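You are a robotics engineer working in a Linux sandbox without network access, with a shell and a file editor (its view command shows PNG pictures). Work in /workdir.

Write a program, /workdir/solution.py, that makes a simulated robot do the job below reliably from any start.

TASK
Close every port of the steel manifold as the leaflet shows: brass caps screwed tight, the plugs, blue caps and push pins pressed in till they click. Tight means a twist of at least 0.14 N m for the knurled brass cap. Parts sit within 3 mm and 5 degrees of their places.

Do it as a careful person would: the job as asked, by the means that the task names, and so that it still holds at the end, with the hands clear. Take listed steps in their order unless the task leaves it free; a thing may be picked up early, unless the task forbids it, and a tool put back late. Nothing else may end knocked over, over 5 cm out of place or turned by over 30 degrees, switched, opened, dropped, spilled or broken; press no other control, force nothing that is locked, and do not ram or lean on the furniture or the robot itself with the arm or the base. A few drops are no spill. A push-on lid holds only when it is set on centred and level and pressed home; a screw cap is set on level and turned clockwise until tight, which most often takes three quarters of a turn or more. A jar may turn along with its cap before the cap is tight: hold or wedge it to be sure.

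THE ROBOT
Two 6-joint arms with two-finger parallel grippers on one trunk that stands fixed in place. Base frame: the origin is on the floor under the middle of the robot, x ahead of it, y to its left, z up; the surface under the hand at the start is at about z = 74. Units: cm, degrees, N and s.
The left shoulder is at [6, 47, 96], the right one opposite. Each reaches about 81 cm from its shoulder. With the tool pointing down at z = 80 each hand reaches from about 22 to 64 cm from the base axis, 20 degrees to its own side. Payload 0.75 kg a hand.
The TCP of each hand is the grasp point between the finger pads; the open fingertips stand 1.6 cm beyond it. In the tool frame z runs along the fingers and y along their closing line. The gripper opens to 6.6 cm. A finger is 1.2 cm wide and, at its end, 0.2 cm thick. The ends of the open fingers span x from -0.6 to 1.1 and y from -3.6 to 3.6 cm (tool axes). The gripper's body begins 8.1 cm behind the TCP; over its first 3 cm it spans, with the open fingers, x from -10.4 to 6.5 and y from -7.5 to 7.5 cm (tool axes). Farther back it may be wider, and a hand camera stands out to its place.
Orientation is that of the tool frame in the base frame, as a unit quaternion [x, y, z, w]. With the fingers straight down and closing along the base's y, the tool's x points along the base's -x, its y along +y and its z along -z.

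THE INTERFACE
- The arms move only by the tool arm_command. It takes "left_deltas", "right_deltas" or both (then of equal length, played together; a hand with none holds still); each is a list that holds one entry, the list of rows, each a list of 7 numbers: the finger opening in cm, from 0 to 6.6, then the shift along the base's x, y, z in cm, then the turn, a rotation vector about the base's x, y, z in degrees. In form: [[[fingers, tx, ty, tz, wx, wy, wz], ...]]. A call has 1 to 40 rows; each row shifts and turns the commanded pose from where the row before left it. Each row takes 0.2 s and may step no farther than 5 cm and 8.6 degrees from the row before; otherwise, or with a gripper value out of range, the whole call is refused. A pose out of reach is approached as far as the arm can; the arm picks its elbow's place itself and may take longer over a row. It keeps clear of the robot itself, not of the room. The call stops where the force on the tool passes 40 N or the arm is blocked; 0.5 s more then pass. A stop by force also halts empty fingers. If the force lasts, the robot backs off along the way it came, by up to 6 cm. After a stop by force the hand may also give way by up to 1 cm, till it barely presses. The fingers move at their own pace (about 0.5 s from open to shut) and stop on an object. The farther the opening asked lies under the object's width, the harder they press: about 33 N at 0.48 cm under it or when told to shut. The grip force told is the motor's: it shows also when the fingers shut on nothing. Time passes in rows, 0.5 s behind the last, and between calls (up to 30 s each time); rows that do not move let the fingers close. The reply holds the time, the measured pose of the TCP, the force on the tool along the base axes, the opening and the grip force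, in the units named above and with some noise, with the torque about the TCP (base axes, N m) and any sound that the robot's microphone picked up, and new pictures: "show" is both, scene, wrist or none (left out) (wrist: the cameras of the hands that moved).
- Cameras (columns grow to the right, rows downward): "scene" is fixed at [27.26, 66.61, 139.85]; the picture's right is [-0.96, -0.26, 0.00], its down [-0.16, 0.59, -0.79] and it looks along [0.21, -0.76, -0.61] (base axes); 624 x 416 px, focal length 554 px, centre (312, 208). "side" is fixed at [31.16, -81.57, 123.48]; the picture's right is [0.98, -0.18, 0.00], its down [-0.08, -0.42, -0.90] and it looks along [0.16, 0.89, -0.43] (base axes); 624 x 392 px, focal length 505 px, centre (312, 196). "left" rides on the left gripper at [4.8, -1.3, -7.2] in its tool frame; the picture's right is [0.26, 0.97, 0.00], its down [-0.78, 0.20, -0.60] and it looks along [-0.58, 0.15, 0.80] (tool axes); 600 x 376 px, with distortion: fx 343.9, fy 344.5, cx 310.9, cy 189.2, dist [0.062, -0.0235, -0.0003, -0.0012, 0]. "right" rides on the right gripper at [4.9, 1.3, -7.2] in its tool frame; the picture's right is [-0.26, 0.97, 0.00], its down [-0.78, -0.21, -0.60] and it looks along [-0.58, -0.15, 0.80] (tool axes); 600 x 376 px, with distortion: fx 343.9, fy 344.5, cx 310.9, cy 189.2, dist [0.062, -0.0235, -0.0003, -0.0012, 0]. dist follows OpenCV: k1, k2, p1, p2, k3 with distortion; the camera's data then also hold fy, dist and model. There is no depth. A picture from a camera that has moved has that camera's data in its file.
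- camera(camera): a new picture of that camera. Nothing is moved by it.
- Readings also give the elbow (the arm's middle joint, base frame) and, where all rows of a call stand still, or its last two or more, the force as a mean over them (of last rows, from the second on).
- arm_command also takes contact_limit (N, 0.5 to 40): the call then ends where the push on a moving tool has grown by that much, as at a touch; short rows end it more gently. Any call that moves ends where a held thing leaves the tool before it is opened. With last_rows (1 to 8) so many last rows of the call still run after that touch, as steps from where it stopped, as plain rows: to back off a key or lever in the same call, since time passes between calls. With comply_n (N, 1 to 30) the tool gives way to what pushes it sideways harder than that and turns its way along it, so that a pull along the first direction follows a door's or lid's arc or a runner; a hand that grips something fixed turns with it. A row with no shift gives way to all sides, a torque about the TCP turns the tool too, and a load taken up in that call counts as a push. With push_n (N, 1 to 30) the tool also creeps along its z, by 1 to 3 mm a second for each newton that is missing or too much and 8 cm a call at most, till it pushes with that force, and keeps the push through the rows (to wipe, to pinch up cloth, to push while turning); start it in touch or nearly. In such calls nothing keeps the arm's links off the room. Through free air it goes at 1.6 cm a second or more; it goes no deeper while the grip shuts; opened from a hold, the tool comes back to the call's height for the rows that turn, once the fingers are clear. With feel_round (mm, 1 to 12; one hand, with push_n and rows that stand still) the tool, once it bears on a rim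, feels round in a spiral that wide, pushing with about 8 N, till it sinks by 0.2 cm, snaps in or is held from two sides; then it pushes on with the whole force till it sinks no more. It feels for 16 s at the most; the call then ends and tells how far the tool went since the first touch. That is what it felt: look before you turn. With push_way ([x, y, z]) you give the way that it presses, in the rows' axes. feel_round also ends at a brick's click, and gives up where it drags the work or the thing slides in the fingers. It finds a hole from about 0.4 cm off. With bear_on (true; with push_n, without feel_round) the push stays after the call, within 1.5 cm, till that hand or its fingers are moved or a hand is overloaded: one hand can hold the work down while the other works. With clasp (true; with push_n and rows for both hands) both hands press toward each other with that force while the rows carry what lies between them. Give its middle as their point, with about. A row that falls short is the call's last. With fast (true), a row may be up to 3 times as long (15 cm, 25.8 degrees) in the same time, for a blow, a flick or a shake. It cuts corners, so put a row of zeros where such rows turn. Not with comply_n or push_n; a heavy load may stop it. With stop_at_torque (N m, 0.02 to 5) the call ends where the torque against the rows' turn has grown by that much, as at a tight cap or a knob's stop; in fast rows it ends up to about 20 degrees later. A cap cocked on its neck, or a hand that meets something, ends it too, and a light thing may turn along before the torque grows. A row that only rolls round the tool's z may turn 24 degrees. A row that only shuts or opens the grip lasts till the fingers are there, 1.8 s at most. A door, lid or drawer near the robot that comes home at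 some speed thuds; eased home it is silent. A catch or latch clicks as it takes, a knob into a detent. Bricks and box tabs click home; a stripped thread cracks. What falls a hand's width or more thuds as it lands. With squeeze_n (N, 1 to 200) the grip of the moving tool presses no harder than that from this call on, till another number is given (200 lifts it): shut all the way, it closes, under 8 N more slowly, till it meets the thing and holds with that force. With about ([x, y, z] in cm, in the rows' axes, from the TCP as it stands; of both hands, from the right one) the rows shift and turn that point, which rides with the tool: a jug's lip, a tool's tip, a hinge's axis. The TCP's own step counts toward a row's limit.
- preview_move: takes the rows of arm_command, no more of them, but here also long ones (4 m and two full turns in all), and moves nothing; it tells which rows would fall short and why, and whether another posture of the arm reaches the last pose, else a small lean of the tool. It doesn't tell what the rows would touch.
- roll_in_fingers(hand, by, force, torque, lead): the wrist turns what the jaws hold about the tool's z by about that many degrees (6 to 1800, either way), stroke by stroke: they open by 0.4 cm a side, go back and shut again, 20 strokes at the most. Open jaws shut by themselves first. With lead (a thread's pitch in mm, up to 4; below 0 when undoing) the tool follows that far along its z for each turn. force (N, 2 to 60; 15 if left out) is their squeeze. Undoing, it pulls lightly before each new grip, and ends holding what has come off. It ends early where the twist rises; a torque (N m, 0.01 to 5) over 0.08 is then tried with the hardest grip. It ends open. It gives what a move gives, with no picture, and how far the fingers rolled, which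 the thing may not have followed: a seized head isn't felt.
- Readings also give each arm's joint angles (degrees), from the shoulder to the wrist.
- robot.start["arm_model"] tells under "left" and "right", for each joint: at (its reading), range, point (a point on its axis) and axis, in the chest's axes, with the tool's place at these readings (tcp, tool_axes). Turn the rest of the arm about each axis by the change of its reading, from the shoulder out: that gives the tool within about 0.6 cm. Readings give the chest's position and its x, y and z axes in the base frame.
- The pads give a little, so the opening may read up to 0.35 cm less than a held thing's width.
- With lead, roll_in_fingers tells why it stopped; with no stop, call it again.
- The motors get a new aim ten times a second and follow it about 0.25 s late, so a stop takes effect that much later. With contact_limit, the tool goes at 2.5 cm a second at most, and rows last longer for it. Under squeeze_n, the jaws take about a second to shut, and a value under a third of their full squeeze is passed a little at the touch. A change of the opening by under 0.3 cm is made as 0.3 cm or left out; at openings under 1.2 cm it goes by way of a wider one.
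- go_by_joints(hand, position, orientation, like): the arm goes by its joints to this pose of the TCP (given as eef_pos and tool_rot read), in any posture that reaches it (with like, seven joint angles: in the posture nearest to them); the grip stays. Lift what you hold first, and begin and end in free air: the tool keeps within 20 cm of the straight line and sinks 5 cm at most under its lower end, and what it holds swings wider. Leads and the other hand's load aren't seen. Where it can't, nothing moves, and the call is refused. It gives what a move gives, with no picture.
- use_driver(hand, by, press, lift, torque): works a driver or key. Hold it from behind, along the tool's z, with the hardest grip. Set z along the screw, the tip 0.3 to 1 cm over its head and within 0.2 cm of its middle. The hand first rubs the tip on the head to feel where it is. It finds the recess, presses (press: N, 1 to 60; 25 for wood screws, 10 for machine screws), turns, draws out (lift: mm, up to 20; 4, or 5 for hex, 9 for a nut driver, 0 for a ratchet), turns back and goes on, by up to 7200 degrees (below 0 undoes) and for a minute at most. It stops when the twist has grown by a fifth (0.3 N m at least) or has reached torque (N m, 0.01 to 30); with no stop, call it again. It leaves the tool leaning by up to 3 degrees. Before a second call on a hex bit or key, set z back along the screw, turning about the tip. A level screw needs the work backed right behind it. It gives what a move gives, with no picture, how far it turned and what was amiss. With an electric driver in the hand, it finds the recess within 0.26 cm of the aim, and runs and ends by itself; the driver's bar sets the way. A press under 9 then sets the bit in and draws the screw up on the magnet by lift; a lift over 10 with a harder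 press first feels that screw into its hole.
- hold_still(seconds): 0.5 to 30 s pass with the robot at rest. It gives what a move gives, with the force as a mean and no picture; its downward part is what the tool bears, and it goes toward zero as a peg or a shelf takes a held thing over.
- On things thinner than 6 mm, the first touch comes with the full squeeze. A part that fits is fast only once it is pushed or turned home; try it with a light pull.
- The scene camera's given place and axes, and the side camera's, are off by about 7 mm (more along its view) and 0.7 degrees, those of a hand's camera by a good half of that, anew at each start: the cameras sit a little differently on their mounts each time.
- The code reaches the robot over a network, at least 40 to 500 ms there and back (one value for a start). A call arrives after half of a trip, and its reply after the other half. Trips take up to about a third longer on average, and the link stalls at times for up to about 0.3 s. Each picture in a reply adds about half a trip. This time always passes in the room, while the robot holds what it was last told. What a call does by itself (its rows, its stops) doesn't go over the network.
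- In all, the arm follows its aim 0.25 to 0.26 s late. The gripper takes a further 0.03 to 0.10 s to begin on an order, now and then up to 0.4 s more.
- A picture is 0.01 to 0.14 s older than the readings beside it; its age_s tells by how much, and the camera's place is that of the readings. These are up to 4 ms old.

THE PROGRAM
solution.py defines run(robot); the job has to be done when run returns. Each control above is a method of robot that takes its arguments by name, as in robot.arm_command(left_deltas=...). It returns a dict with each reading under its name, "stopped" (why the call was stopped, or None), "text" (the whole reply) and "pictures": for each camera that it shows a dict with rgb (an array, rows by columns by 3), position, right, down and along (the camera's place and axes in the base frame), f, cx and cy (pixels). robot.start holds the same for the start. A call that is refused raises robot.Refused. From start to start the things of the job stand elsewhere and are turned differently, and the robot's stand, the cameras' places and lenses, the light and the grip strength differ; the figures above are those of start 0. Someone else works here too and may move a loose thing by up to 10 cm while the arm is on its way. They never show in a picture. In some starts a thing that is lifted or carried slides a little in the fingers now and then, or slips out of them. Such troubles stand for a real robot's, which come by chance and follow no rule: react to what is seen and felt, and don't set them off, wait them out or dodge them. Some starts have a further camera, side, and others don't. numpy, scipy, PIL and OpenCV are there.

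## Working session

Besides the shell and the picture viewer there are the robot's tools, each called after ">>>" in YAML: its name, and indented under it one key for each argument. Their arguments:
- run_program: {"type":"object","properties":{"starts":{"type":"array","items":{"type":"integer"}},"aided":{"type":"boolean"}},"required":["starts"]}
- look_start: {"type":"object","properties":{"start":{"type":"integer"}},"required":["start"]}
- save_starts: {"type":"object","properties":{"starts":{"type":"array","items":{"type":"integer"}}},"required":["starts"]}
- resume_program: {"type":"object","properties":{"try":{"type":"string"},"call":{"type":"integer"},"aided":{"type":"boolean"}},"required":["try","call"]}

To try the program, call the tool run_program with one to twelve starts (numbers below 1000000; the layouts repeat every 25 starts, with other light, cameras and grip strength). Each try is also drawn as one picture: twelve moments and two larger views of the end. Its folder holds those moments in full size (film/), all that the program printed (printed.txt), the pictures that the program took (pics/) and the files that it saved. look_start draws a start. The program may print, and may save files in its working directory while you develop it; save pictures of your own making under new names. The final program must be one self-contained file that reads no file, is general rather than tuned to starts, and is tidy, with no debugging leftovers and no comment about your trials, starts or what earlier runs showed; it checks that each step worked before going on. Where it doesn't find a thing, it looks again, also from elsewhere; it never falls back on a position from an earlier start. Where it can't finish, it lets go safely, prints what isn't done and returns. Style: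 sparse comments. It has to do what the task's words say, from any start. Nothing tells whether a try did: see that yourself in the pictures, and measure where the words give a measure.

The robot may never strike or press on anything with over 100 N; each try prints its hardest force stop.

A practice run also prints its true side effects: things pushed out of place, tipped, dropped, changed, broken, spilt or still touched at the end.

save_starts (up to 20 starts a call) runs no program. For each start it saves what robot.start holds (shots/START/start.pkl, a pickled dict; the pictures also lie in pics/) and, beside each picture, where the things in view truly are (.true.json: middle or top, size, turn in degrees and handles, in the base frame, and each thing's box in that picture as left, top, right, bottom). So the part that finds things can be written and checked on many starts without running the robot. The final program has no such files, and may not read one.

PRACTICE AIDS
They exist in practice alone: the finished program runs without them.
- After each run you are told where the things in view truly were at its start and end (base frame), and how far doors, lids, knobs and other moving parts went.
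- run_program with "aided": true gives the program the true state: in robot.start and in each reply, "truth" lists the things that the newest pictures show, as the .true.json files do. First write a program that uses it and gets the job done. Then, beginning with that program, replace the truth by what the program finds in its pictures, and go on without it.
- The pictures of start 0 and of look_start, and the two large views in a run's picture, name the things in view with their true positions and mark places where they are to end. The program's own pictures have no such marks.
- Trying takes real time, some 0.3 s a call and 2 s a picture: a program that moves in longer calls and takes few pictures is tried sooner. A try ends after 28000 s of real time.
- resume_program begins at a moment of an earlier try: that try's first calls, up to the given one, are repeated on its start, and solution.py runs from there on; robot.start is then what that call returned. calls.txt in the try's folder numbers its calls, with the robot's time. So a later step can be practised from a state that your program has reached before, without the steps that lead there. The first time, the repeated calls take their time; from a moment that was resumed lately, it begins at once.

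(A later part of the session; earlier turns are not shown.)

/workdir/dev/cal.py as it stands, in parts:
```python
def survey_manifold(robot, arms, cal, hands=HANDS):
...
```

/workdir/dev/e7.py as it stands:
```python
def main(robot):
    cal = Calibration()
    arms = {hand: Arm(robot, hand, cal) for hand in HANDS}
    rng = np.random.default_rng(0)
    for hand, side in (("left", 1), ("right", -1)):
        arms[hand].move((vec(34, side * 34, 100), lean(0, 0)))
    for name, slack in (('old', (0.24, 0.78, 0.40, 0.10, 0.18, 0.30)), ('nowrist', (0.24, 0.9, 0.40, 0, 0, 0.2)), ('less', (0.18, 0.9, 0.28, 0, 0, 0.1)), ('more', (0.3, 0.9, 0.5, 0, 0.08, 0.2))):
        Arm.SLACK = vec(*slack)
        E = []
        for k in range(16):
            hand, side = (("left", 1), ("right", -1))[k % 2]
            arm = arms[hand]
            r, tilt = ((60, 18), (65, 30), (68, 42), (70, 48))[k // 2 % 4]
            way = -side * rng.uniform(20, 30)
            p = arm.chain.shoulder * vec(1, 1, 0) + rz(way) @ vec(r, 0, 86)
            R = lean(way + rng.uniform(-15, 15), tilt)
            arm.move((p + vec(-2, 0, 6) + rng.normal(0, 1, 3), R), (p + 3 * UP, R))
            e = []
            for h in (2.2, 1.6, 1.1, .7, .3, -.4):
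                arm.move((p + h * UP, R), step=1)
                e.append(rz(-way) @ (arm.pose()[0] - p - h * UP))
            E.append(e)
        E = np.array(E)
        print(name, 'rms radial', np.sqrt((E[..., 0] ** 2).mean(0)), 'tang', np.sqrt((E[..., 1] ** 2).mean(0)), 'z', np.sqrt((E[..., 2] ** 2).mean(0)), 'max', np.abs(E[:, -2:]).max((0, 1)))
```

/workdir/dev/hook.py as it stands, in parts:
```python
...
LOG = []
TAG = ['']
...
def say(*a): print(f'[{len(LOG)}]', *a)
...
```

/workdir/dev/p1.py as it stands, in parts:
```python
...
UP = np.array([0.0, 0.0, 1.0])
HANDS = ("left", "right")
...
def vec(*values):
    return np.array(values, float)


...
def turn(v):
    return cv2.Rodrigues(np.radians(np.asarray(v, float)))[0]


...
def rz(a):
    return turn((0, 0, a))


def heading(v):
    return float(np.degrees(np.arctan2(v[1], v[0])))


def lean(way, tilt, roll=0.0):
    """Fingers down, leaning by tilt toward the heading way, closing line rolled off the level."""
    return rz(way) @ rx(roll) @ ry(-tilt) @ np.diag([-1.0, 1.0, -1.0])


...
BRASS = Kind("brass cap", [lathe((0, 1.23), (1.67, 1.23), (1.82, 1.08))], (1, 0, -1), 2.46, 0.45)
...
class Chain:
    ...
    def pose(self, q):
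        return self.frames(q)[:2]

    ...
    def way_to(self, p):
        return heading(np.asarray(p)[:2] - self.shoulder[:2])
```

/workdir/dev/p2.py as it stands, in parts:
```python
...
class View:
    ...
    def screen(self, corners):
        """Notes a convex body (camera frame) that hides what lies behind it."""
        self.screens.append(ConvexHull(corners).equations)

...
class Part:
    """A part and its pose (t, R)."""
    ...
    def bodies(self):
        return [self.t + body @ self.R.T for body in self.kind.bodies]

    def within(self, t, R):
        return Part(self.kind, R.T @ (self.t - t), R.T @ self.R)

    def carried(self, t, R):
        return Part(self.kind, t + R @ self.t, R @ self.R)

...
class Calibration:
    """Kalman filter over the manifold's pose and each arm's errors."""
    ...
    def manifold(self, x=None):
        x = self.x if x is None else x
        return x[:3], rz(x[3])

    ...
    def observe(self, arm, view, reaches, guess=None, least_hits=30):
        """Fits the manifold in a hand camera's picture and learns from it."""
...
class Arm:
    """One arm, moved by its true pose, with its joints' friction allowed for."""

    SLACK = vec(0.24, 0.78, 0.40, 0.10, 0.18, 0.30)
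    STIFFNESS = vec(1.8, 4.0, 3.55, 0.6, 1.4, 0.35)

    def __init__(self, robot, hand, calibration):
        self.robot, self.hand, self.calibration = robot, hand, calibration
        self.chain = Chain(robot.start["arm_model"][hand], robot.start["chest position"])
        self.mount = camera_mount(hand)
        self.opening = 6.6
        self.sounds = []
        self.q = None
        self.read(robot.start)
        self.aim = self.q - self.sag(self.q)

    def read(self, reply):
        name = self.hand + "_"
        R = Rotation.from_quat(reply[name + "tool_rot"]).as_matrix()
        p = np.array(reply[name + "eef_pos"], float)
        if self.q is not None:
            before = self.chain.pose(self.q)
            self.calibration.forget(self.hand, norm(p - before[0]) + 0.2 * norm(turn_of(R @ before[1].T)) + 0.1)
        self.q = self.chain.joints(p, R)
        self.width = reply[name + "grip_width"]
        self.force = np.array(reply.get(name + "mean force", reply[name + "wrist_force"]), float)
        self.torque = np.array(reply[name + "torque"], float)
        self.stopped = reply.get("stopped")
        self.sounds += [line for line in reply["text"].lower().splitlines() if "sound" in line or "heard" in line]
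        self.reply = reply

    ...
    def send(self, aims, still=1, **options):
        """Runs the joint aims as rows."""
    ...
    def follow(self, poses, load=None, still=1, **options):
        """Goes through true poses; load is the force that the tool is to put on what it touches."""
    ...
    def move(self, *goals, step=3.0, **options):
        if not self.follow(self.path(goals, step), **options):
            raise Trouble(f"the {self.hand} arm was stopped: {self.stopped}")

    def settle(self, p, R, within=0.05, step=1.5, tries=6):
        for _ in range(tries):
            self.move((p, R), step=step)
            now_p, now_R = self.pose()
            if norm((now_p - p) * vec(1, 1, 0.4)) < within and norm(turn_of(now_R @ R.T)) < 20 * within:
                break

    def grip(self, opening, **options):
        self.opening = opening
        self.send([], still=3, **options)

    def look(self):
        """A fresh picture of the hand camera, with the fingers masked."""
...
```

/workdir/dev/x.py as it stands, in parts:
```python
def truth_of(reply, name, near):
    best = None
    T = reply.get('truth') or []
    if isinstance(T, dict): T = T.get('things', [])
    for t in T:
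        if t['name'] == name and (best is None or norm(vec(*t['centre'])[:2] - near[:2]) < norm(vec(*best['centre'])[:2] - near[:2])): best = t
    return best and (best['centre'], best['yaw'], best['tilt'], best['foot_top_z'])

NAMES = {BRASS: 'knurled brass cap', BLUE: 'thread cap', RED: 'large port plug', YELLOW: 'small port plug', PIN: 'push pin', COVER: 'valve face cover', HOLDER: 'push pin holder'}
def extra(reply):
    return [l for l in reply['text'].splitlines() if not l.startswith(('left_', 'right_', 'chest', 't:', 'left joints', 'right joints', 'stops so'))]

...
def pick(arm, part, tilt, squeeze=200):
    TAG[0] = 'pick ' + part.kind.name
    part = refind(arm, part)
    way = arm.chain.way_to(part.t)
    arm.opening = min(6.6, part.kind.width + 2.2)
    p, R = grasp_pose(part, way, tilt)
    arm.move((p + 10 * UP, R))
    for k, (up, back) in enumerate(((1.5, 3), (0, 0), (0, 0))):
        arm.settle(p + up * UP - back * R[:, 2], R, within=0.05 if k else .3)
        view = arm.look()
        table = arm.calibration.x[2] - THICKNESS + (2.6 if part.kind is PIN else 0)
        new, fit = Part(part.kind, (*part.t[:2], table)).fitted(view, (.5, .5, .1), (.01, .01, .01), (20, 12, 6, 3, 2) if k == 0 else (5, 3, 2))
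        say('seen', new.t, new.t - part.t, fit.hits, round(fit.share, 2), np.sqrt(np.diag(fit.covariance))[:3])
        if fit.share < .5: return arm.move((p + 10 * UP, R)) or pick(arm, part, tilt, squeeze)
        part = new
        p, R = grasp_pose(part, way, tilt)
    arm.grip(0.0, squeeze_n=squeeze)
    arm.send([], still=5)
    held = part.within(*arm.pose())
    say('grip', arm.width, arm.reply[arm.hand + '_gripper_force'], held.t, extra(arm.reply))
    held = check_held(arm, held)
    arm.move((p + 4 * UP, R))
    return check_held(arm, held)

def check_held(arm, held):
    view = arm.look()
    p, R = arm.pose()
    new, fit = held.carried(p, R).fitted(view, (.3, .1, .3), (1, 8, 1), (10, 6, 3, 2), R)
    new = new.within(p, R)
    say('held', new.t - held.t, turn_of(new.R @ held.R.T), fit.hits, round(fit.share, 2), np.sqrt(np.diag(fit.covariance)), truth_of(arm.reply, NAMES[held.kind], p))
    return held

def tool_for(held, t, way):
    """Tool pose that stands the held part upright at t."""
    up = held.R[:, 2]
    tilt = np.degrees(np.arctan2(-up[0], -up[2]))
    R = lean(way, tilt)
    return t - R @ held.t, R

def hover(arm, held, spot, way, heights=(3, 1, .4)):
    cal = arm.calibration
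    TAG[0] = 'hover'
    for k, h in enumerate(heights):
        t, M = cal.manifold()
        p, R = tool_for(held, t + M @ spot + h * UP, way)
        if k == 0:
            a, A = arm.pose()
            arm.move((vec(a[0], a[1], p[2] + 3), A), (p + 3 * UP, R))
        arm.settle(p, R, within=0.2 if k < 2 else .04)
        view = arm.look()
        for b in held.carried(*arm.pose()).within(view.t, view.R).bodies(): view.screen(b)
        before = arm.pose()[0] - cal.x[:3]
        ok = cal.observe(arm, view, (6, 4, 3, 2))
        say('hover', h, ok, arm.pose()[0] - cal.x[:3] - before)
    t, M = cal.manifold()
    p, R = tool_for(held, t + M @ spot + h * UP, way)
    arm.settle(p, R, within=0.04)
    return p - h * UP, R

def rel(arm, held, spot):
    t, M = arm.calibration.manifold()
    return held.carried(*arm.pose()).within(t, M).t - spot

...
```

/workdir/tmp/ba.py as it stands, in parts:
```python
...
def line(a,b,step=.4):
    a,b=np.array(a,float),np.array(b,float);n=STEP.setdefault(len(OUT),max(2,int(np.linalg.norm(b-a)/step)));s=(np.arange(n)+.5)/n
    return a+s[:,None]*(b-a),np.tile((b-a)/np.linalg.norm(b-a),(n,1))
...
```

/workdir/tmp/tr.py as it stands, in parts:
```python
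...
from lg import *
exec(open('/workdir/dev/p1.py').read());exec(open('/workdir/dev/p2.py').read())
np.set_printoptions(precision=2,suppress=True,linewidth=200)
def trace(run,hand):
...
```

```bash
cd /workdir; python3 tmp/tr.py 11 left 228 290 | sed 's/tau.*q /q /'
```

```text
228 2 dA [-0.56  0.32  0.95 -0.91] dq [-0.27  0.44  0.02 -0.77] lag [-0.47  1.63 -0.65  1.02] q [ 6. 60.]
229 2 dA [ 0.36  0.22  0.92 -1.03] dq [ 0.02  0.16  0.97 -1.18] lag [-0.13  1.69 -0.69  1.17] q [ 6. 59.]
230 2 dA [ 0.05  0.37  0.36 -0.55] dq [-0.01  0.6   0.    0.03] lag [-0.07  1.47 -0.34  0.58] q [ 6. 59.]
231 2 dA [ 0.06  0.02  0.68 -1.16] dq [ 0.03  0.13  0.59 -1.43] lag [-0.04  1.37 -0.25  0.84] q [ 6. 57.]
232 2 dA [ 0.03  0.27  0.4  -0.3 ] dq [ 0.01 -0.03  0.65 -0.64] lag [-0.01  1.66 -0.5   1.18] q [ 6. 57.]
233 2 dA [ 0.02  0.67  0.25 -0.63] dq [-0.02  0.68  0.15 -0.38] lag [ 0.03  1.64 -0.41  0.92] q [ 6. 56.]
241 7 dA [ 4.64  1.19 -6.46 -8.28] dq [ 5.14  1.77 -6.12 -7.72] lag [-0.48  1.16 -0.66  0.42] q [-7. 49.]
242 2 dA [-0.04  0.39  0.9  -0.89] dq [ 0.01  0.41  0.12 -0.88] lag [-0.53  1.14  0.11  0.4 ] q [-8. 48.]
243 2 dA [-0.05  0.36  0.68 -0.84] dq [-0.01  0.11  1.   -0.99] lag [-0.56  1.38 -0.2   0.54] q [-8. 47.]
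244 2 dA [-0.04  0.56  0.06 -0.54] dq [-0.02  0.64  0.02 -0.54] lag [-0.58  1.31 -0.17  0.54] q [-8. 46.]
245 2 dA [-0.02  0.18  0.34 -0.57] dq [ 0.    0.31 -0.14 -0.17] lag [-0.6   1.18  0.32  0.14] q [-8. 46.]
246 2 dA [-0.02  0.29  0.73 -0.92] dq [-0.04  0.16  1.   -1.28] lag [-0.58  1.3   0.04  0.5 ] q [-8. 45.]
247 2 dA [ 0.14  0.5   0.18 -0.58] dq [-0.02  0.43  0.22 -0.54] lag [-0.43  1.37 -0.01  0.46] q [-8. 44.]
255 6 dA [ -0.91  -1.77   0.74 -11.5 ] dq [ -1.4   -1.76   1.95 -12.39] lag [ 0.06  1.42 -1.15  1.4 ] q [ 8. 32.]
256 2 dA [ 0.23  0.56  0.67 -0.8 ] dq [ 0.39  0.33  0.17 -0.8 ] lag [-0.09  1.65 -0.65  1.4 ] q [ 8. 31.]
257 2 dA [-0.36  0.68  0.33 -0.8 ] dq [-0.    0.53  0.61 -0.84] lag [-0.45  1.8  -0.94  1.44] q [ 9. 30.]
258 2 dA [-0.15  0.54 -0.31 -0.6 ] dq [-0.01  0.97 -0.57  0.  ] lag [-0.59  1.37 -0.68  0.84] q [ 8. 30.]
259 2 dA [-0.15 -0.76  0.76 -1.11] dq [-0.09 -0.01 -0.09 -1.1 ] lag [-0.65  0.63  0.18  0.83] q [ 9. 29.]
260 2 dA [-0.06  1.02  0.89 -0.48] dq [-0.08  0.33  0.93 -0.55] lag [-0.63  1.31  0.14  0.9 ] q [ 9. 29.]
261 2 dA [ 0.17  0.61  0.28 -0.79] dq [-0.    0.6   0.26 -0.67] lag [-0.46  1.32  0.15  0.77] q [ 9. 28.]
269 7 dA [ 0.83  0.02 -4.78 -0.27] dq [ 0.5  -0.02 -3.95  0.51] lag [-0.13  1.39 -0.65 -0.02] q [-25.  28.]
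270 2 dA [ 0.22  1.13 -0.64 -0.35] dq [ 0.27  1.3  -0.71 -0.13] lag [-0.18  1.22 -0.57 -0.24] q [-25.  28.]
271 2 dA [-0.36  0.3   0.93 -0.92] dq [-0.01  0.3  -0.11 -0.78] lag [-0.53  1.22  0.47 -0.37] q [-25.  28.]
272 2 dA [-0.04  0.42  0.67 -0.69] dq [ 0.01  0.33  0.95 -0.6 ] lag [-0.59  1.31  0.19 -0.47] q [-27.  27.]
273 2 dA [-0.06  0.42 -0.68 -0.49] dq [-0.01  0.37  0.19 -0.66] lag [-0.64  1.35 -0.68 -0.29] q [-27.  26.]
274 2 dA [-0.05  0.38 -0.16 -0.3 ] dq [-0.02  0.45 -0.39 -0.2 ] lag [-0.67  1.29 -0.45 -0.39] q [-27.  26.]
275 2 dA [-0.03  0.56  0.75 -0.81] dq [-0.04  0.37  0.55 -1.24] lag [-0.67  1.48 -0.25  0.04] q [-28.  25.]
283 8 dA [-3.37 -9.88  1.33 36.07] dq [ -3.9  -10.44   2.63  35.13] lag [-0.14  1.86 -1.68  0.9 ] q [-4. 60.]
284 2 dA [ 0.18  0.56  0.42 -0.82] dq [ 0.03  1.06 -0.58 -0.13] lag [ 0.01  1.36 -0.69  0.21] q [-4. 60.]
285 2 dA [ 0.16 -1.05  1.2  -1.6 ] dq [ 0.15 -0.08  0.35 -1.31] lag [ 0.02  0.4   0.16 -0.07] q [-4. 59.]
286 2 dA [ 0.01  1.23  1.18 -0.94] dq [ 0.03 -0.1   2.55 -1.98] lag [-0.01  1.72 -1.22  0.96] q [-4. 57.]
287 2 dA [-0.16  0.6  -1.59  0.44] dq [ 0.07  0.77 -1.94  0.97] lag [-0.24  1.57 -0.87  0.44] q [-4. 58.]
288 2 dA [-0.2   0.09  1.8  -1.1 ] dq [-0.06  0.62  0.33 -0.52] lag [-0.38  1.04  0.6  -0.15] q [-4. 57.]
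289 2 dA [-0.04 -0.41  1.42 -1.57] dq [ 0.    0.08  1.26 -1.21] lag [-0.42  0.55  0.76 -0.52] q [-4. 56.]
```

```bash
cd /workdir; python3 - <<'E'
s=open('dev/e7.py').read()
s=s.replace(s[s.index("    for name, slack in"):s.index("        E = []")],'''    for name, taper, slant, hs in (('tilt', 1.2, 0, (2.2, 1.6, 1.1, .7, .3, -.4)), ('both', 1.2, .15, (2.2, 1.6, 1.1, .7, .3, -.4)), ('strong', 2.5, .25, (2.2, 1.6, 1.1, .7, .3, -.4)), ('few', 1.5, .2, (2, 1, .3, -.4))):
        Arm.SLACK = vec(0.25, 0.9, 0.42, 0.05, 0.05, 0.2)
''')
s=s.replace('''            arm.move((p + vec(-2, 0, 6) + rng.normal(0, 1, 3), R), (p + 3 * UP, R))
''','''            w = heading(R[:, 1]) - 90
            def at(h): return p + h * UP + rz(way) @ vec(0, slant * (h + .4), 0), lean(w, tilt + taper * (h + .4))
            arm.move((p + vec(-2, 0, 8) + rng.normal(0, 1, 3), R), at(5), at(3))
''')
s=s.replace("in (2.2, 1.6, 1.1, .7, .3, -.4):\n","in hs:\n").replace("arm.move((p + h * UP, R), step=1)","arm.move(at(h), step=1, still=2)").replace("arm.pose()[0] - p - h * UP","arm.pose()[0] - at(h)[0]")
open('dev/e7.py','w').write(s)
E
dev/mk p1.py p2.py e7.py
```

```text
(no output)
```

>>> run_program:
  starts: [3]

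```text
start 3: the program ran to its end; ended at 571 s after 418 calls; force stops 0; side effects: none; picture: runs/012_start3/film.png
truly, at the start (base frame, cm): valve face cover middle [51.8, 22.6, 74.7], turned -89.0 degrees; large port plug middle [65.9, -19.1, 75.3], turned -84.0 degrees; large port plug middle [63.8, -26.7, 75.3], turned -103.0 degrees; small port plug middle [43.4, -11.9, 75.3], turned -103.0 degrees; small port plug middle [58.2, -22.1, 75.3], turned -64.0 degrees; small port plug middle [58.4, -16.5, 75.3], turned -106.0 degrees; thread cap middle [42.6, -6.2, 74.8], turned -80.0 degrees; thread cap middle [46.4, -19.3, 74.8], turned -99.0 degrees; knurled brass cap middle [37.9, 11.7, 74.9], turned -65.0 degrees; knurled brass cap middle [44.4, 20.0, 74.9], turned -79.0 degrees; push pin middle [66.2, 28.8, 76.2], turned -108.0 degrees; push pin middle [64.8, 24.7, 76.2], turned -108.0 degrees; steel manifold middle [55.7, 1.0, 77.3], turned -90.0 degrees; push pin holder middle [65.5, 26.7, 75.3], turned -108.0 degrees
truly, at the end (base frame, cm): valve face cover middle [51.8, 22.6, 74.7], turned -89.0 degrees; large port plug middle [65.9, -19.1, 75.3], turned -84.0 degrees; large port plug middle [63.8, -26.7, 75.3], turned -103.0 degrees; small port plug middle [43.4, -11.9, 75.3], turned -103.0 degrees; small port plug middle [58.2, -22.1, 75.3], turned -64.0 degrees; thread cap middle [42.6, -6.2, 74.8], turned -80.0 degrees; thread cap middle [46.4, -19.3, 74.8], turned -99.0 degrees; knurled brass cap middle [37.9, 11.7, 74.9], turned -65.0 degrees; knurled brass cap middle [44.4, 20.0, 74.9], turned -79.0 degrees; push pin middle [66.2, 28.8, 76.2], turned -108.0 degrees; push pin middle [64.8, 24.7, 76.2],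 turned -108.0 degrees; push pin holder middle [65.5, 26.7, 75.3], turned -108.0 degrees; leaflet middle [80.6, -1.2, 87.3], turned -88.0 degrees; steel manifold middle [55.7, 1.0, 77.3], turned -90.0 degrees; penetrating oil can middle [87.7, -35.0, 82.1], turned -80.0 degrees; lid middle [87.7, -35.0, 89.3], turned -80.0 degrees
tilt rms radial [0.08 0.07 0.08 0.1  0.1  0.1 ] tang [0.14 0.1  0.07 0.11 0.12 0.08] z [0.19 0.12 0.16 0.14 0.19 0.16] max [0.23 0.33 0.51]
both rms radial [0.08 0.09 0.11 0.09 0.11 0.11] tang [0.12 0.08 0.08 0.1  0.11 0.09] z [0.12 0.13 0.15 0.16 0.17 0.19] max [0.31 0.31 0.43]
strong rms radial [0.09 0.07 0.08 0.07 0.06 0.06] tang [0.15 0.15 0.08 0.1  0.11 0.11] z [0.1  0.09 0.09 0.08 0.11 0.1 ] max [0.15 0.24 0.24]
few rms radial [0.08 0.08 0.07 0.04] tang [0.09 0.12 0.1  0.07] z [0.11 0.13 0.09 0.1 ] max [0.12 0.23 0.2 ]
cpu 3
```

```bash
cd /workdir; cat > tmp/tr2.py <<'E'
from tr import *
T=trace(12,'left')
n=0
for a,b in zip(T,T[1:]):
    if 228<=b[0]<=300:
        print(b[0],b[2],'dA',(b[3][-1]-a[3][-1])[[0,3,5]],'dq',(b[4]-a[4])[[0,3,5]],'lag',(b[3][-1]+b[7]-b[4])[[0,3,5]],'q',b[4][3:5].round(0))
E
cd tmp; python3 tr2.py
```

```text
228 3 dA [ 0.47 -0.97  0.95] dq [ 0.02 -1.24  1.04] lag [ 0.17  0.8  -0.2 ] q [ 8. 49.]
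229 3 dA [ 0.26 -0.43  0.37] dq [ 0.3  -0.25  0.62] lag [ 0.14  0.62 -0.46] q [ 8. 50.]
230 3 dA [-0.38 -0.74  0.11] dq [ 0.02 -0.7   0.42] lag [-0.27  0.58 -0.77] q [ 7. 52.]
231 3 dA [-0.14 -0.48 -0.1 ] dq [-0.04 -0.41 -0.1 ] lag [-0.38  0.51 -0.78] q [ 7. 53.]
232 3 dA [-0.07 -0.47  0.66] dq [ 0.02 -0.74  0.38] lag [-0.46  0.79 -0.49] q [ 6. 54.]
233 3 dA [-0.1  -0.46  0.47] dq [-0.18 -0.04 -0.09] lag [-0.39  0.37  0.06] q [ 6. 56.]
241 8 dA [  6.36 -18.7   38.75] dq [  6.74 -20.59  40.96] lag [-0.78  2.26 -2.14] q [-14.  34.]
242 3 dA [-0.51  1.8  -1.93] dq [-0.71  2.12 -2.21] lag [-0.58  1.94 -1.86] q [-12.  37.]
243 3 dA [-0.07  0.93 -0.99] dq [ 0.    0.31 -0.28] lag [-0.65  2.56 -2.57] q [-12.  38.]
244 3 dA [-0.28  1.45 -1.55] dq [-0.37  2.41 -2.48] lag [-0.56  1.59 -1.64] q [-10.  40.]
245 3 dA [-0.17 -0.29  0.53] dq [-0.2  -0.15  0.26] lag [-0.53  1.45 -1.37] q [-10.  41.]
246 3 dA [-0.16  0.65 -0.98] dq [-0.16  0.56 -0.8 ] lag [-0.53  1.55 -1.55] q [-9. 43.]
247 3 dA [-0.29  1.01 -1.  ] dq [-0.13  0.51 -0.68] lag [-0.69  2.05 -1.87] q [-9. 44.]
255 7 dA [ -0.53  25.07 -35.42] dq [ -0.65  24.64 -35.07] lag [-0.57  2.48 -2.22] q [16. 17.]
256 3 dA [-0.09 -3.02  3.  ] dq [ 0.03 -2.8   2.86] lag [-0.69  2.26 -2.08] q [13. 20.]
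257 3 dA [-0.24 -1.35  1.14] dq [-0.39 -1.13  0.89] lag [-0.54  2.04 -1.83] q [12. 21.]
258 3 dA [ 0.31 -1.03  0.96] dq [ 0.03 -0.94  1.03] lag [-0.26  1.95 -1.9 ] q [11. 23.]
259 3 dA [-0.48 -0.69  0.44] dq [-0.02 -0.82  0.83] lag [-0.72  2.09 -2.28] q [10. 25.]
260 3 dA [-0.12 -0.43  0.02] dq [-0.38  0.56 -1.03] lag [-0.47  1.1  -1.23] q [11. 25.]
261 3 dA [ 0.37 -1.84  1.84] dq [-0.02 -2.18  2.  ] lag [-0.07  1.44 -1.38] q [ 9. 28.]
269 8 dA [  1.67 -57.67  69.51] dq [  2.23 -59.3   71.4 ] lag [-0.63  3.07 -3.27] q [-51.  18.]
270 3 dA [-0.31  6.41 -6.47] dq [-0.16  4.76 -4.91] lag [-0.78  4.71 -4.82] q [-46.  19.]
271 3 dA [-0.4   5.8  -5.68] dq [-0.45  6.09 -5.94] lag [-0.73  4.42 -4.56] q [-40.  21.]
272 3 dA [-0.16  3.17 -3.18] dq [-0.06  3.66 -3.5 ] lag [-0.83  3.94 -4.24] q [-36.  22.]
273 3 dA [-0.27  2.03 -2.18] dq [-0.41  2.83 -3.27] lag [-0.69  3.14 -3.14] q [-33.  23.]
274 3 dA [-0.17  1.6  -1.3 ] dq [-0.24  1.6  -1.36] lag [-0.62  3.13 -3.09] q [-32.  23.]
275 3 dA [-0.29  3.53 -3.45] dq [-0.36  4.18 -4.19] lag [-0.55  2.49 -2.35] q [-27.  25.]
283 10 dA [ -2.28  18.91 -18.88] dq [ -2.23  19.63 -19.47] lag [-0.61  1.77 -1.76] q [-8. 45.]
284 3 dA [-0.08  1.42 -1.49] dq [-0.08  1.62 -1.8 ] lag [-0.61  1.57 -1.45] q [-6. 48.]
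285 3 dA [-0.27  0.51 -0.46] dq [-0.24  0.35 -0.57] lag [-0.64  1.73 -1.34] q [-6. 49.]
286 3 dA [-0.25  0.66 -0.41] dq [-0.23  0.63 -0.14] lag [-0.67  1.76 -1.6 ] q [-5. 51.]
287 3 dA [-0.2   0.43 -0.72] dq [-0.31  1.09 -1.38] lag [-0.55  1.1  -0.94] q [-4. 52.]
288 3 dA [-0.17 -0.39  0.66] dq [-0.04 -0.64  0.62] lag [-0.68  1.35 -0.9 ] q [-5. 53.]
289 3 dA [-0.31  0.91 -0.98] dq [-0.21  0.56 -0.16] lag [-0.79  1.7  -1.72] q [-4. 56.]
297 9 dA [  4.35  13.12 -26.08] dq [  4.28  12.99 -25.82] lag [-0.72  1.84 -1.99] q [ 9. 33.]
298 4 dA [-0.14 -1.1   0.74] dq [-0.25 -1.07  0.37] lag [-0.6   1.81 -1.63] q [ 8. 36.]
299 3 dA [ 0.03 -0.47  0.64] dq [-0.05 -0.21  0.22] lag [-0.53  1.54 -1.21] q [ 7. 36.]
300 3 dA [-0.21 -0.67  0.71] dq [-0.13 -0.47  0.55] lag [-0.6   1.34 -1.04] q [ 7. 39.]
```

```bash
cd /workdir; python3 - <<'E'
s=open('dev/p2.py').read()
s=s.replace("SLACK = vec(0.24, 0.78, 0.40, 0.10, 0.18, 0.30)","SLACK = vec(0.25, 0.9, 0.42, 0.05, 0.05, 0.2)")
i=s.index("    def settle(");j=s.index("    def grip(")
s=s[:i]+'''    def above(self, p, R, height):
        """A pose on a slanted way down to (p, R), along which no joint turns round."""
        side = rz(self.chain.way_to(p))[:, 1]
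        return p + height * (UP + 0.2 * side), turn(-1.5 * height * side) @ R

    def sink(self, p, R, heights):
        for height in heights:
            self.move(self.above(p, R, height), step=1.0, still=2)

'''+s[j:]
s=s.replace('''        self.sounds += [line for line in reply["text"].lower().splitlines() if "sound" in line or "heard" in line]
''','''        self.sounds += "".join(line for line in reply["text"].splitlines() if line.startswith("heard"))
''').replace("self.sounds = []",'self.sounds = ""')
open('dev/p2.py','w').write(s)
s=open('dev/x.py').read()
s=s.replace('''    for k, (up, back) in enumerate(((1.5, 3), (0, 0), (0, 0))):
        arm.settle(p + up * UP - back * R[:, 2], R, within=0.05 if k else .3)
''','''    for k, h in enumerate((3, 1.5, .6)):
        arm.sink(p, R, [h])
''').replace("        say('seen', new.t, new.t - part.t, fit.hits, round(fit.share, 2), np.sqrt(np.diag(fit.covariance))[:3])\n","")
s=s.replace("    arm.grip(0.0, squeeze_n=squeeze)\n","    arm.sink(p, R, [0])\n    say('seen', part.t, fit.share, 'miss', arm.pose()[0] - p)\n    arm.grip(0.0, squeeze_n=squeeze)\n")
s=s.replace("    held = part.within(*arm.pose())\n","    held = part.within(*arm.pose()); held.t[1] = 0\n")
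s=s.replace(", np.sqrt(np.diag(fit.covariance)), truth_of",", truth_of")
i=s.index("def hover(");j=s.index("def rel(")
s=s[:i]+'''def hover(arm, held, spot, way, heights=(3.2, 2, 1, .4)):
    cal = arm.calibration
    TAG[0] = 'hover'
    for k, h in enumerate(heights):
        t, M = cal.manifold()
        p, R = tool_for(held, t + M @ spot, way)
        if k == 0:
            a, A = arm.pose()
            arm.move((vec(a[0], a[1], p[2] + 5), A), arm.above(p, R, 5))
        arm.sink(p, R, [h])
        view = arm.look()
        for b in held.carried(*arm.pose()).within(view.t, view.R).bodies(): view.screen(b)
        ok = cal.observe(arm, view, (6, 4, 3, 2))
    t, M = cal.manifold()
    p, R = tool_for(held, t + M @ spot, way)
    arm.sink(p, R, [0])
    say('entry', rel(arm, held, spot))
    return p, R

'''+s[j:]
open('dev/x.py','w').write(s)
E
cat > dev/e8.py <<'E'
def main(robot):
    cal = Calibration()
    arms = {hand: Arm(robot, hand, cal) for hand in HANDS}
    survey_manifold(robot, arms, cal, ('left',))
    arm = arms['left']
    t, M = cal.manifold()
    spot = vec(-3.2, 9.6, 2.0)
    held = pick(arm, Part(BRASS, (48.2, 23, 74)), 15, 15)
    way = arm.chain.way_to(t + M @ spot)
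    p, R = hover(arm, held, spot, way + 50)
    t, M = cal.manifold()
    TAG[0] = 'screw'
    def state(tag):
        arm.look()
        tr = truth_of(arm.reply, NAMES[BRASS], t + M @ spot)
        say(tag, rel(arm, held, spot), 'F', arm.force.round(0), 'T', arm.torque, tr and (tr[0], tr[1], tr[2]), extra(arm.reply) + extra(LOG[-2][3]))
    for h in (.4, .8, 1.2):
        arm.move((p - h * UP, R), step=.5, still=2)
        state(h)
        if rel(arm, held, spot)[2] > -h + .25: break
    for stroke, squeeze in enumerate((8, 8, 8, 8, 8, 8, 8)):
        if stroke:
            c = held.carried(*arm.pose()).t
            c[:2] = (t + M @ spot)[:2]
            arm.move(arm.pose())
            arm.grip(3.6)
            arm.move(*[tool_for(held, c, way + a) for a in range(-40, 51, 10)])
            arm.grip(0, squeeze_n=squeeze); arm.send([], still=4)
        for a0 in (50, 0):
            c = held.carried(*arm.pose()).t
            c[:2] = (t + M @ spot)[:2]
            arm.follow([tool_for(held, c, way + a0 - a) for a in range(5, 51, 5)], load=-3 * UP)
            state(f'{stroke} {a0 - 50}')
E
dev/mk p1.py p2.py p3.py cal.py x.py e8.py
```

```text
(no output)
```

>>> run_program:
  starts: [0]
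  aided: true

```text
start 0: the program ran to its end; ended at 193 s after 99 calls; force stops 0; side effects: mf block is still touched; mf test1 is still touched; picture: runs/013_start0/film.png
truly, at the start (base frame, cm): valve face cover middle [59.1, 23.6, 74.7], turned -94.0 degrees; large port plug middle [68.7, -9.1, 75.3], turned -77.0 degrees; large port plug middle [68.7, -19.7, 75.3], turned -106.0 degrees; small port plug middle [54.7, -17.3, 75.3], turned -106.0 degrees; small port plug middle [60.0, -24.0, 75.3], turned -63.0 degrees; small port plug middle [58.0, -33.4, 75.3], turned -85.0 degrees; thread cap middle [41.6, -13.3, 74.8], turned -110.0 degrees; thread cap middle [49.0, -28.6, 74.8], turned -75.0 degrees; knurled brass cap middle [35.6, 11.0, 74.9], turned -79.0 degrees; knurled brass cap middle [48.2, 23.0, 74.9], turned -63.0 degrees; push pin middle [67.0, 28.2, 76.2], turned -80.0 degrees; push pin middle [67.8, 23.9, 76.2], turned -80.0 degrees; steel manifold middle [55.7, 1.0, 77.3], turned -90.0 degrees
truly, at the end (base frame, cm): valve face cover middle [59.1, 23.6, 74.7], turned -94.0 degrees; large port plug middle [68.7, -9.1, 75.3], turned -77.0 degrees; large port plug middle [68.7, -19.7, 75.3], turned -106.0 degrees; small port plug middle [54.7, -17.3, 75.3], turned -106.0 degrees; small port plug middle [60.0, -24.0, 75.3], turned -63.0 degrees; small port plug middle [58.0, -33.4, 75.3], turned -85.0 degrees; thread cap middle [41.6, -13.3, 74.8], turned -110.0 degrees; thread cap middle [49.0, -28.6, 74.8], turned -75.0 degrees; knurled brass cap middle [35.6, 11.0, 74.9], turned -79.0 degrees; knurled brass cap middle [52.5, 10.6, 80.5], turned 96.0 degrees; push pin middle [67.0, 28.2, 76.2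], turned -80.0 degrees; push pin middle [67.8, 23.9, 76.2], turned -80.0 degrees; steel manifold middle [55.7, 1.0, 77.3], turned -90.0 degrees; push pin holder middle [67.4, 26.0, 75.3], turned -80.0 degrees; leaflet middle [82.3, -2.1, 87.3], turned -88.0 degrees
[14] manifold [54.93  0.01 78.54 -0.89]
[24] seen [47.8  22.19 74.15] 0.7307692307692307 miss [-0.05  0.12 -0.03]
[26] grip 2.41 13.3 [0.62 0.   2.25] []
[27] held [-0.06 -0.02 -0.03] [-0.4  -1.92  0.04] 61 0.68 ([48.3, 23.0, 74.9], -63.0, 0, [74.0, 75.8])
[29] held [-0.05 -0.01 -0.03] [-0.7  -1.38  0.28] 57 0.63 ([48.4, 22.9, 79.3], -63.0, 0, [78.4, 80.2])
[39] entry [-0.01  0.08  0.02]
[41] 0.4 [-0.02 -0.06 -0.13] F [-13.  12.   4.] T [-0.05 -0.06  0.04] ([52.6, 10.5, 81.2], -21.0, 1) []
[43] 0 0 [-0.07  0.05 -0.52] F [ 8. -7. -4.] T [ 0.15 -0.01  0.07] ([52.5, 10.6, 80.8], -71.0, 0) []
[45] 0 -50 [-0.04  0.02 -0.57] F [-14.   9.   6.] T [ 0.08 -0.2   0.13] ([52.5, 10.6, 80.8], -121.0, 0) []
[52] 1 0 [ 0.08 -0.07 -1.37] F [ 9. -8. -6.] T [-0.08 -0.2   0.06] ([52.5, 10.6, 80.7], -171.0, 0) []
[54] 1 -50 [-0.   -0.11 -1.38] F [-10.   5.   3.] T [-0.04 -0.21  0.11] ([52.5, 10.6, 80.7], 139.0, 0) []
[61] 2 0 [ 0.03 -0.02 -1.43] F [ 5. -5. -4.] T [-0.05 -0.11  0.08] ([52.5, 10.6, 80.7], 93.0, 0) []
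[63] 2 -50 [ 0.01 -0.07 -1.47] F [-9.  5.  5.] T [ 0.01 -0.13  0.12] ([52.5, 10.6, 80.6], 46.0, 0) []
[70] 3 0 [ 0.02 -0.01 -1.86] F [ 7. -7.  0.] T [ 0.02 -0.08  0.07] ([52.5, 10.6, 80.6], 5.0, 0) []
[72] 3 -50 [ 0.03 -0.2  -2.41] F [-8.  4.  4.] T [-0.07 -0.1   0.12] ([52.5, 10.6, 80.6], -27.0, 0) []
[79] 4 0 [ 0.11 -0.07 -2.41] F [ 15. -12.  -2.] T [0.02 0.16 0.17] ([52.5, 10.6, 80.6], -65.0, 0) []
[81] 4 -50 [ 0.08 -0.5  -2.38] F [-4.  2.  7.] T [-0.09 -0.06  0.15] ([52.5, 10.6, 80.6], -99.0, 0) []
[88] 5 0 [-0.12  0.12 -2.41] F [ 4. -3. -0.] T [ 0.   -0.13  0.09] ([52.5, 10.6, 80.5], -139.0, 0) []
[90] 5 -50 [ 0.05 -0.07 -2.41] F [-8.  5.  9.] T [-0.15  0.08  0.16] ([52.5, 10.6, 80.5], 180.0, 0) []
[97] 6 0 [-0.07  0.08 -2.42] F [11. -8.  1.] T [0.04 0.06 0.09] ([52.5, 10.6, 80.5], 138.0, 0) []
[99] 6 -50 [ 0.06 -0.24 -2.41] F [-5.  3.  8.] T [-0.06 -0.07  0.14] ([52.5, 10.6, 80.5], 96.0, 0) []
cpu 3
```

```bash
cd /workdir; python3 - <<'E'
s=open('dev/e8.py').read()
s=s.replace("15, 15)","15, 200)")
i=s.index("    for stroke, squeeze")
s=s[:i]+'''    limit = .2
    for stroke in range(16):
        c = t + M @ spot - (.6 + min(stroke * .05, .4)) * UP
        if stroke:
            arm.grip(3.6)
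            arm.move(*[tool_for(held, c, way + a) for a in (-40, -20, 0, 20, 40, 56, 50)])
            arm.grip(0); arm.send([], still=4)
        ok = arm.follow([tool_for(held, c - a / 1800 * UP, way + 50 - a) for a in range(5, 101, 5)], stop_at_torque=limit)
        if not ok: print(arm.stopped, arm.torque, heading(arm.pose()[1][:, 1]) - 90 - way); limit += .15
        state(f'{stroke}')
        if limit > .9: break
'''
open('dev/e8.py','w').write(s)
E
dev/mk p1.py p2.py p3.py cal.py x.py e8.py
```

```text
(no output)
```

>>> run_program:
  starts: [0]
  aided: true

```text
start 0: the program ran to its end; ended at 321 s after 135 calls; force stops 0; side effects: mf test1 is still touched; picture: runs/014_start0/film.png
truly, at the start (base frame, cm): valve face cover middle [59.1, 23.6, 74.7], turned -94.0 degrees; large port plug middle [68.7, -9.1, 75.3], turned -77.0 degrees; large port plug middle [68.7, -19.7, 75.3], turned -106.0 degrees; small port plug middle [54.7, -17.3, 75.3], turned -106.0 degrees; small port plug middle [60.0, -24.0, 75.3], turned -63.0 degrees; small port plug middle [58.0, -33.4, 75.3], turned -85.0 degrees; thread cap middle [41.6, -13.3, 74.8], turned -110.0 degrees; thread cap middle [49.0, -28.6, 74.8], turned -75.0 degrees; knurled brass cap middle [35.6, 11.0, 74.9], turned -79.0 degrees; knurled brass cap middle [48.2, 23.0, 74.9], turned -63.0 degrees; push pin middle [67.0, 28.2, 76.2], turned -80.0 degrees; push pin middle [67.8, 23.9, 76.2], turned -80.0 degrees; steel manifold middle [55.7, 1.0, 77.3], turned -90.0 degrees
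truly, at the end (base frame, cm): valve face cover middle [59.1, 23.6, 74.7], turned -94.0 degrees; large port plug middle [68.7, -9.1, 75.3], turned -77.0 degrees; large port plug middle [68.7, -19.7, 75.3], turned -106.0 degrees; small port plug middle [54.7, -17.3, 75.3], turned -106.0 degrees; small port plug middle [60.0, -24.0, 75.3], turned -63.0 degrees; small port plug middle [58.0, -33.4, 75.3], turned -85.0 degrees; thread cap middle [41.6, -13.3, 74.8], turned -110.0 degrees; thread cap middle [49.0, -28.6, 74.8], turned -75.0 degrees; knurled brass cap middle [35.6, 11.0, 74.9], turned -79.0 degrees; knurled brass cap middle [52.5, 10.6, 80.2], turned -21.0 degrees; push pin middle [67.0, 28.2, 76.2], turned -80.0 degrees; push pin middle [67.8, 23.9, 76.2], turned -80.0 degrees; steel manifold middle [55.7, 1.0, 77.3], turned -90.0 degrees; push pin holder middle [67.4, 26.0, 75.3], turned -80.0 degrees; leaflet middle [82.3, -2.1, 87.3], turned -88.0 degrees
[14] manifold [55.02  0.13 78.48 -0.77]
[24] seen [47.78 22.3  74.12] 0.6730769230769231 miss [0.09 0.01 0.05]
[26] grip 2.38 32.8 [0.68 0.   2.29] []
[27] held [-0.07 -0.01 -0.05] [-0.77 -0.85  0.15] 60 0.66 ([48.3, 23.0, 74.9], -63.0, 0, [74.0, 75.8])
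[29] held [-0.08 -0.01 -0.05] [-0.48 -1.39  0.06] 65 0.71 ([48.3, 22.9, 79.3], -63.0, 1, [78.3, 80.2])
[39] entry [ 0.06 -0.14  0.18]
[41] 0.4 [-0.15 -0.01 -0.51] F [-1. -0.  5.] T [-0.03  0.14  0.07] ([52.5, 10.6, 80.8], -21.0, 0) []
[43] 0.8 [-0.13 -0.01 -0.52] F [-9.  7.  8.] T [-0.13  0.19  0.  ] ([52.5, 10.6, 80.8], -21.0, 0) []
[45] 0 [ 0.01  0.03 -0.59] F [-15.  10.   7.] T [ 0.07 -0.23  0.15] ([52.5, 10.6, 80.8], -121.0, 0) []
[51] 1 [ 0.01 -0.16 -1.21] F [-10.   6.  -0.] T [-0.15 -0.35  0.07] ([52.5, 10.6, 80.7], 138.0, 0) []
[57] 2 [ 0.01 -0.05 -0.22] F [-15.  10.   7.] T [ 0.03 -0.11  0.15] ([52.5, 10.6, 80.6], 36.0, 0) []
[63] 3 [-0.02  0.   -1.27] F [-11.   6.   0.] T [ 0.03 -0.41  0.08] ([52.5, 10.6, 80.6], -63.0, 0) []
[69] 4 [ 0.02 -0.01 -0.27] F [-14.  10.   8.] T [-0.07 -0.1   0.16] ([52.5, 10.6, 80.5], -164.0, 0) []
[75] 5 [-0.02 -0.04 -1.49] F [-11.   6.  -0.] T [ 0.   -0.35  0.13] ([52.5, 10.6, 80.5], 97.0, 0) []
[81] 6 [-0.    0.09 -1.17] F [-13.   8.   1.] T [ 0.11 -0.15  0.09] ([52.5, 10.6, 80.4], -7.0, 0) []
[87] 7 [ 0.01 -0.22 -0.78] F [-9.  5.  2.] T [ 0.06 -0.23  0.17] ([52.5, 10.6, 80.4], -107.0, 0) []
[93] 8 [-0.03 -0.02 -1.23] F [-12.   7.   0.] T [ 0.01 -0.39  0.12] ([52.5, 10.6, 80.3], 151.0, 0) []
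[99] 9 [ 0.01 -0.23 -0.87] F [-5.  2.  3.] T [ 0.08 -0.2   0.1 ] ([52.5, 10.6, 80.2], 49.0, 0) []
[105] 10 [-0.03  0.27 -1.31] F [-14.   8.   1.] T [ 0.05 -0.25  0.29] ([52.5, 10.6, 80.2], -21.0, 0) []
stopped in row 6 (left hand): the torque grew by the amount asked; the commanded pose is now the measured one [-0.09 -0.02 -0.3 ] 24.5155154991589
[111] 11 [ 0.6  -0.13 -0.75] F [0. 1. 0.] T [-0.09  0.08 -0.22] ([52.5, 10.6, 80.2], -21.0, 0) ['stopped in row 6 (left hand): the torque grew by the amount asked; the commanded pose is now the measured one']
[117] 12 [-0.03  0.1  -1.18] F [-0. -1.  3.] T [0.24 0.07 0.23] ([52.5, 10.6, 80.2], -21.0, 0) []
[123] 13 [ 0.   -0.18 -0.92] F [-12.   7.   3.] T [ 0.03 -0.21  0.33] ([52.5, 10.6, 80.2], -21.0, 0) []
[129] 14 [-0.03  0.21 -1.49] F [-14.   7.  -0.] T [ 0.09 -0.34  0.32] ([52.5, 10.6, 80.2], -21.0, 0) []
[135] 15 [-0.02 -0.04 -1.11] F [-13.   8.   1.] T [-0.1  -0.24  0.31] ([52.5, 10.6, 80.2], -21.0, 0) []
cpu 3
```

```bash
cd /workdir; head -20 runs/014*/printed.txt | cut -c1-200
```

```text
[14] manifold [55.02  0.13 78.48 -0.77]
[24] seen [47.78 22.3  74.12] 0.6730769230769231 miss [0.09 0.01 0.05]
[26] grip 2.38 32.8 [0.68 0.   2.29] []
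[27] held [-0.07 -0.01 -0.05] [-0.77 -0.85  0.15] 60 0.66 ([48.3, 23.0, 74.9], -63.0, 0, [74.0, 75.8])
[29] held [-0.08 -0.01 -0.05] [-0.48 -1.39  0.06] 65 0.71 ([48.3, 22.9, 79.3], -63.0, 1, [78.3, 80.2])
[39] entry [ 0.06 -0.14  0.18]
[41] 0.4 [-0.15 -0.01 -0.51] F [-1. -0.  5.] T [-0.03  0.14  0.07] ([52.5, 10.6, 80.8], -21.0, 0) []
[43] 0.8 [-0.13 -0.01 -0.52] F [-9.  7.  8.] T [-0.13  0.19  0.  ] ([52.5, 10.6, 80.8], -21.0, 0) []
[45] 0 [ 0.01  0.03 -0.59] F [-15.  10.   7.] T [ 0.07 -0.23  0.15] ([52.5, 10.6, 80.8], -121.0, 0) []
[51] 1 [ 0.01 -0.16 -1.21] F [-10.   6.  -0.] T [-0.15 -0.35  0.07] ([52.5, 10.6, 80.7], 138.0, 0) []
[57] 2 [ 0.01 -0.05 -0.22] F [-15.  10.   7.] T [ 0.03 -0.11  0.15] ([52.5, 10.6, 80.6], 36.0, 0) []
[63] 3 [-0.02  0.   -1.27] F [-11.   6.   0.] T [ 0.03 -0.41  0.08] ([52.5, 10.6, 80.6], -63.0, 0) []
[69] 4 [ 0.02 -0.01 -0.27] F [-14.  10.   8.] T [-0.07 -0.1   0.16] ([52.5, 10.6, 80.5], -164.0, 0) []
[75] 5 [-0.02 -0.04 -1.49] F [-11.   6.  -0.] T [ 0.   -0.35  0.13] ([52.5, 10.6, 80.5], 97.0, 0) []
[81] 6 [-0.    0.09 -1.17] F [-13.   8.   1.] T [ 0.11 -0.15  0.09] ([52.5, 10.6, 80.4], -7.0, 0) []
[87] 7 [ 0.01 -0.22 -0.78] F [-9.  5.  2.] T [ 0.06 -0.23  0.17] ([52.5, 10.6, 80.4], -107.0, 0) []
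[93] 8 [-0.03 -0.02 -1.23] F [-12.   7.   0.] T [ 0.01 -0.39  0.12] ([52.5, 10.6, 80.3], 151.0, 0) []
[99] 9 [ 0.01 -0.23 -0.87] F [-5.  2.  3.] T [ 0.08 -0.2   0.1 ] ([52.5, 10.6, 80.2], 49.0, 0) []
[105] 10 [-0.03  0.27 -1.31] F [-14.   8.   1.] T [ 0.05 -0.25  0.29] ([52.5, 10.6, 80.2], -21.0, 0) []
stopped in row 6 (left hand): the torque grew by the amount asked; the commanded pose is now the measured one [-0.09 -0.02 -0.3 ] 24.5155154991589
```

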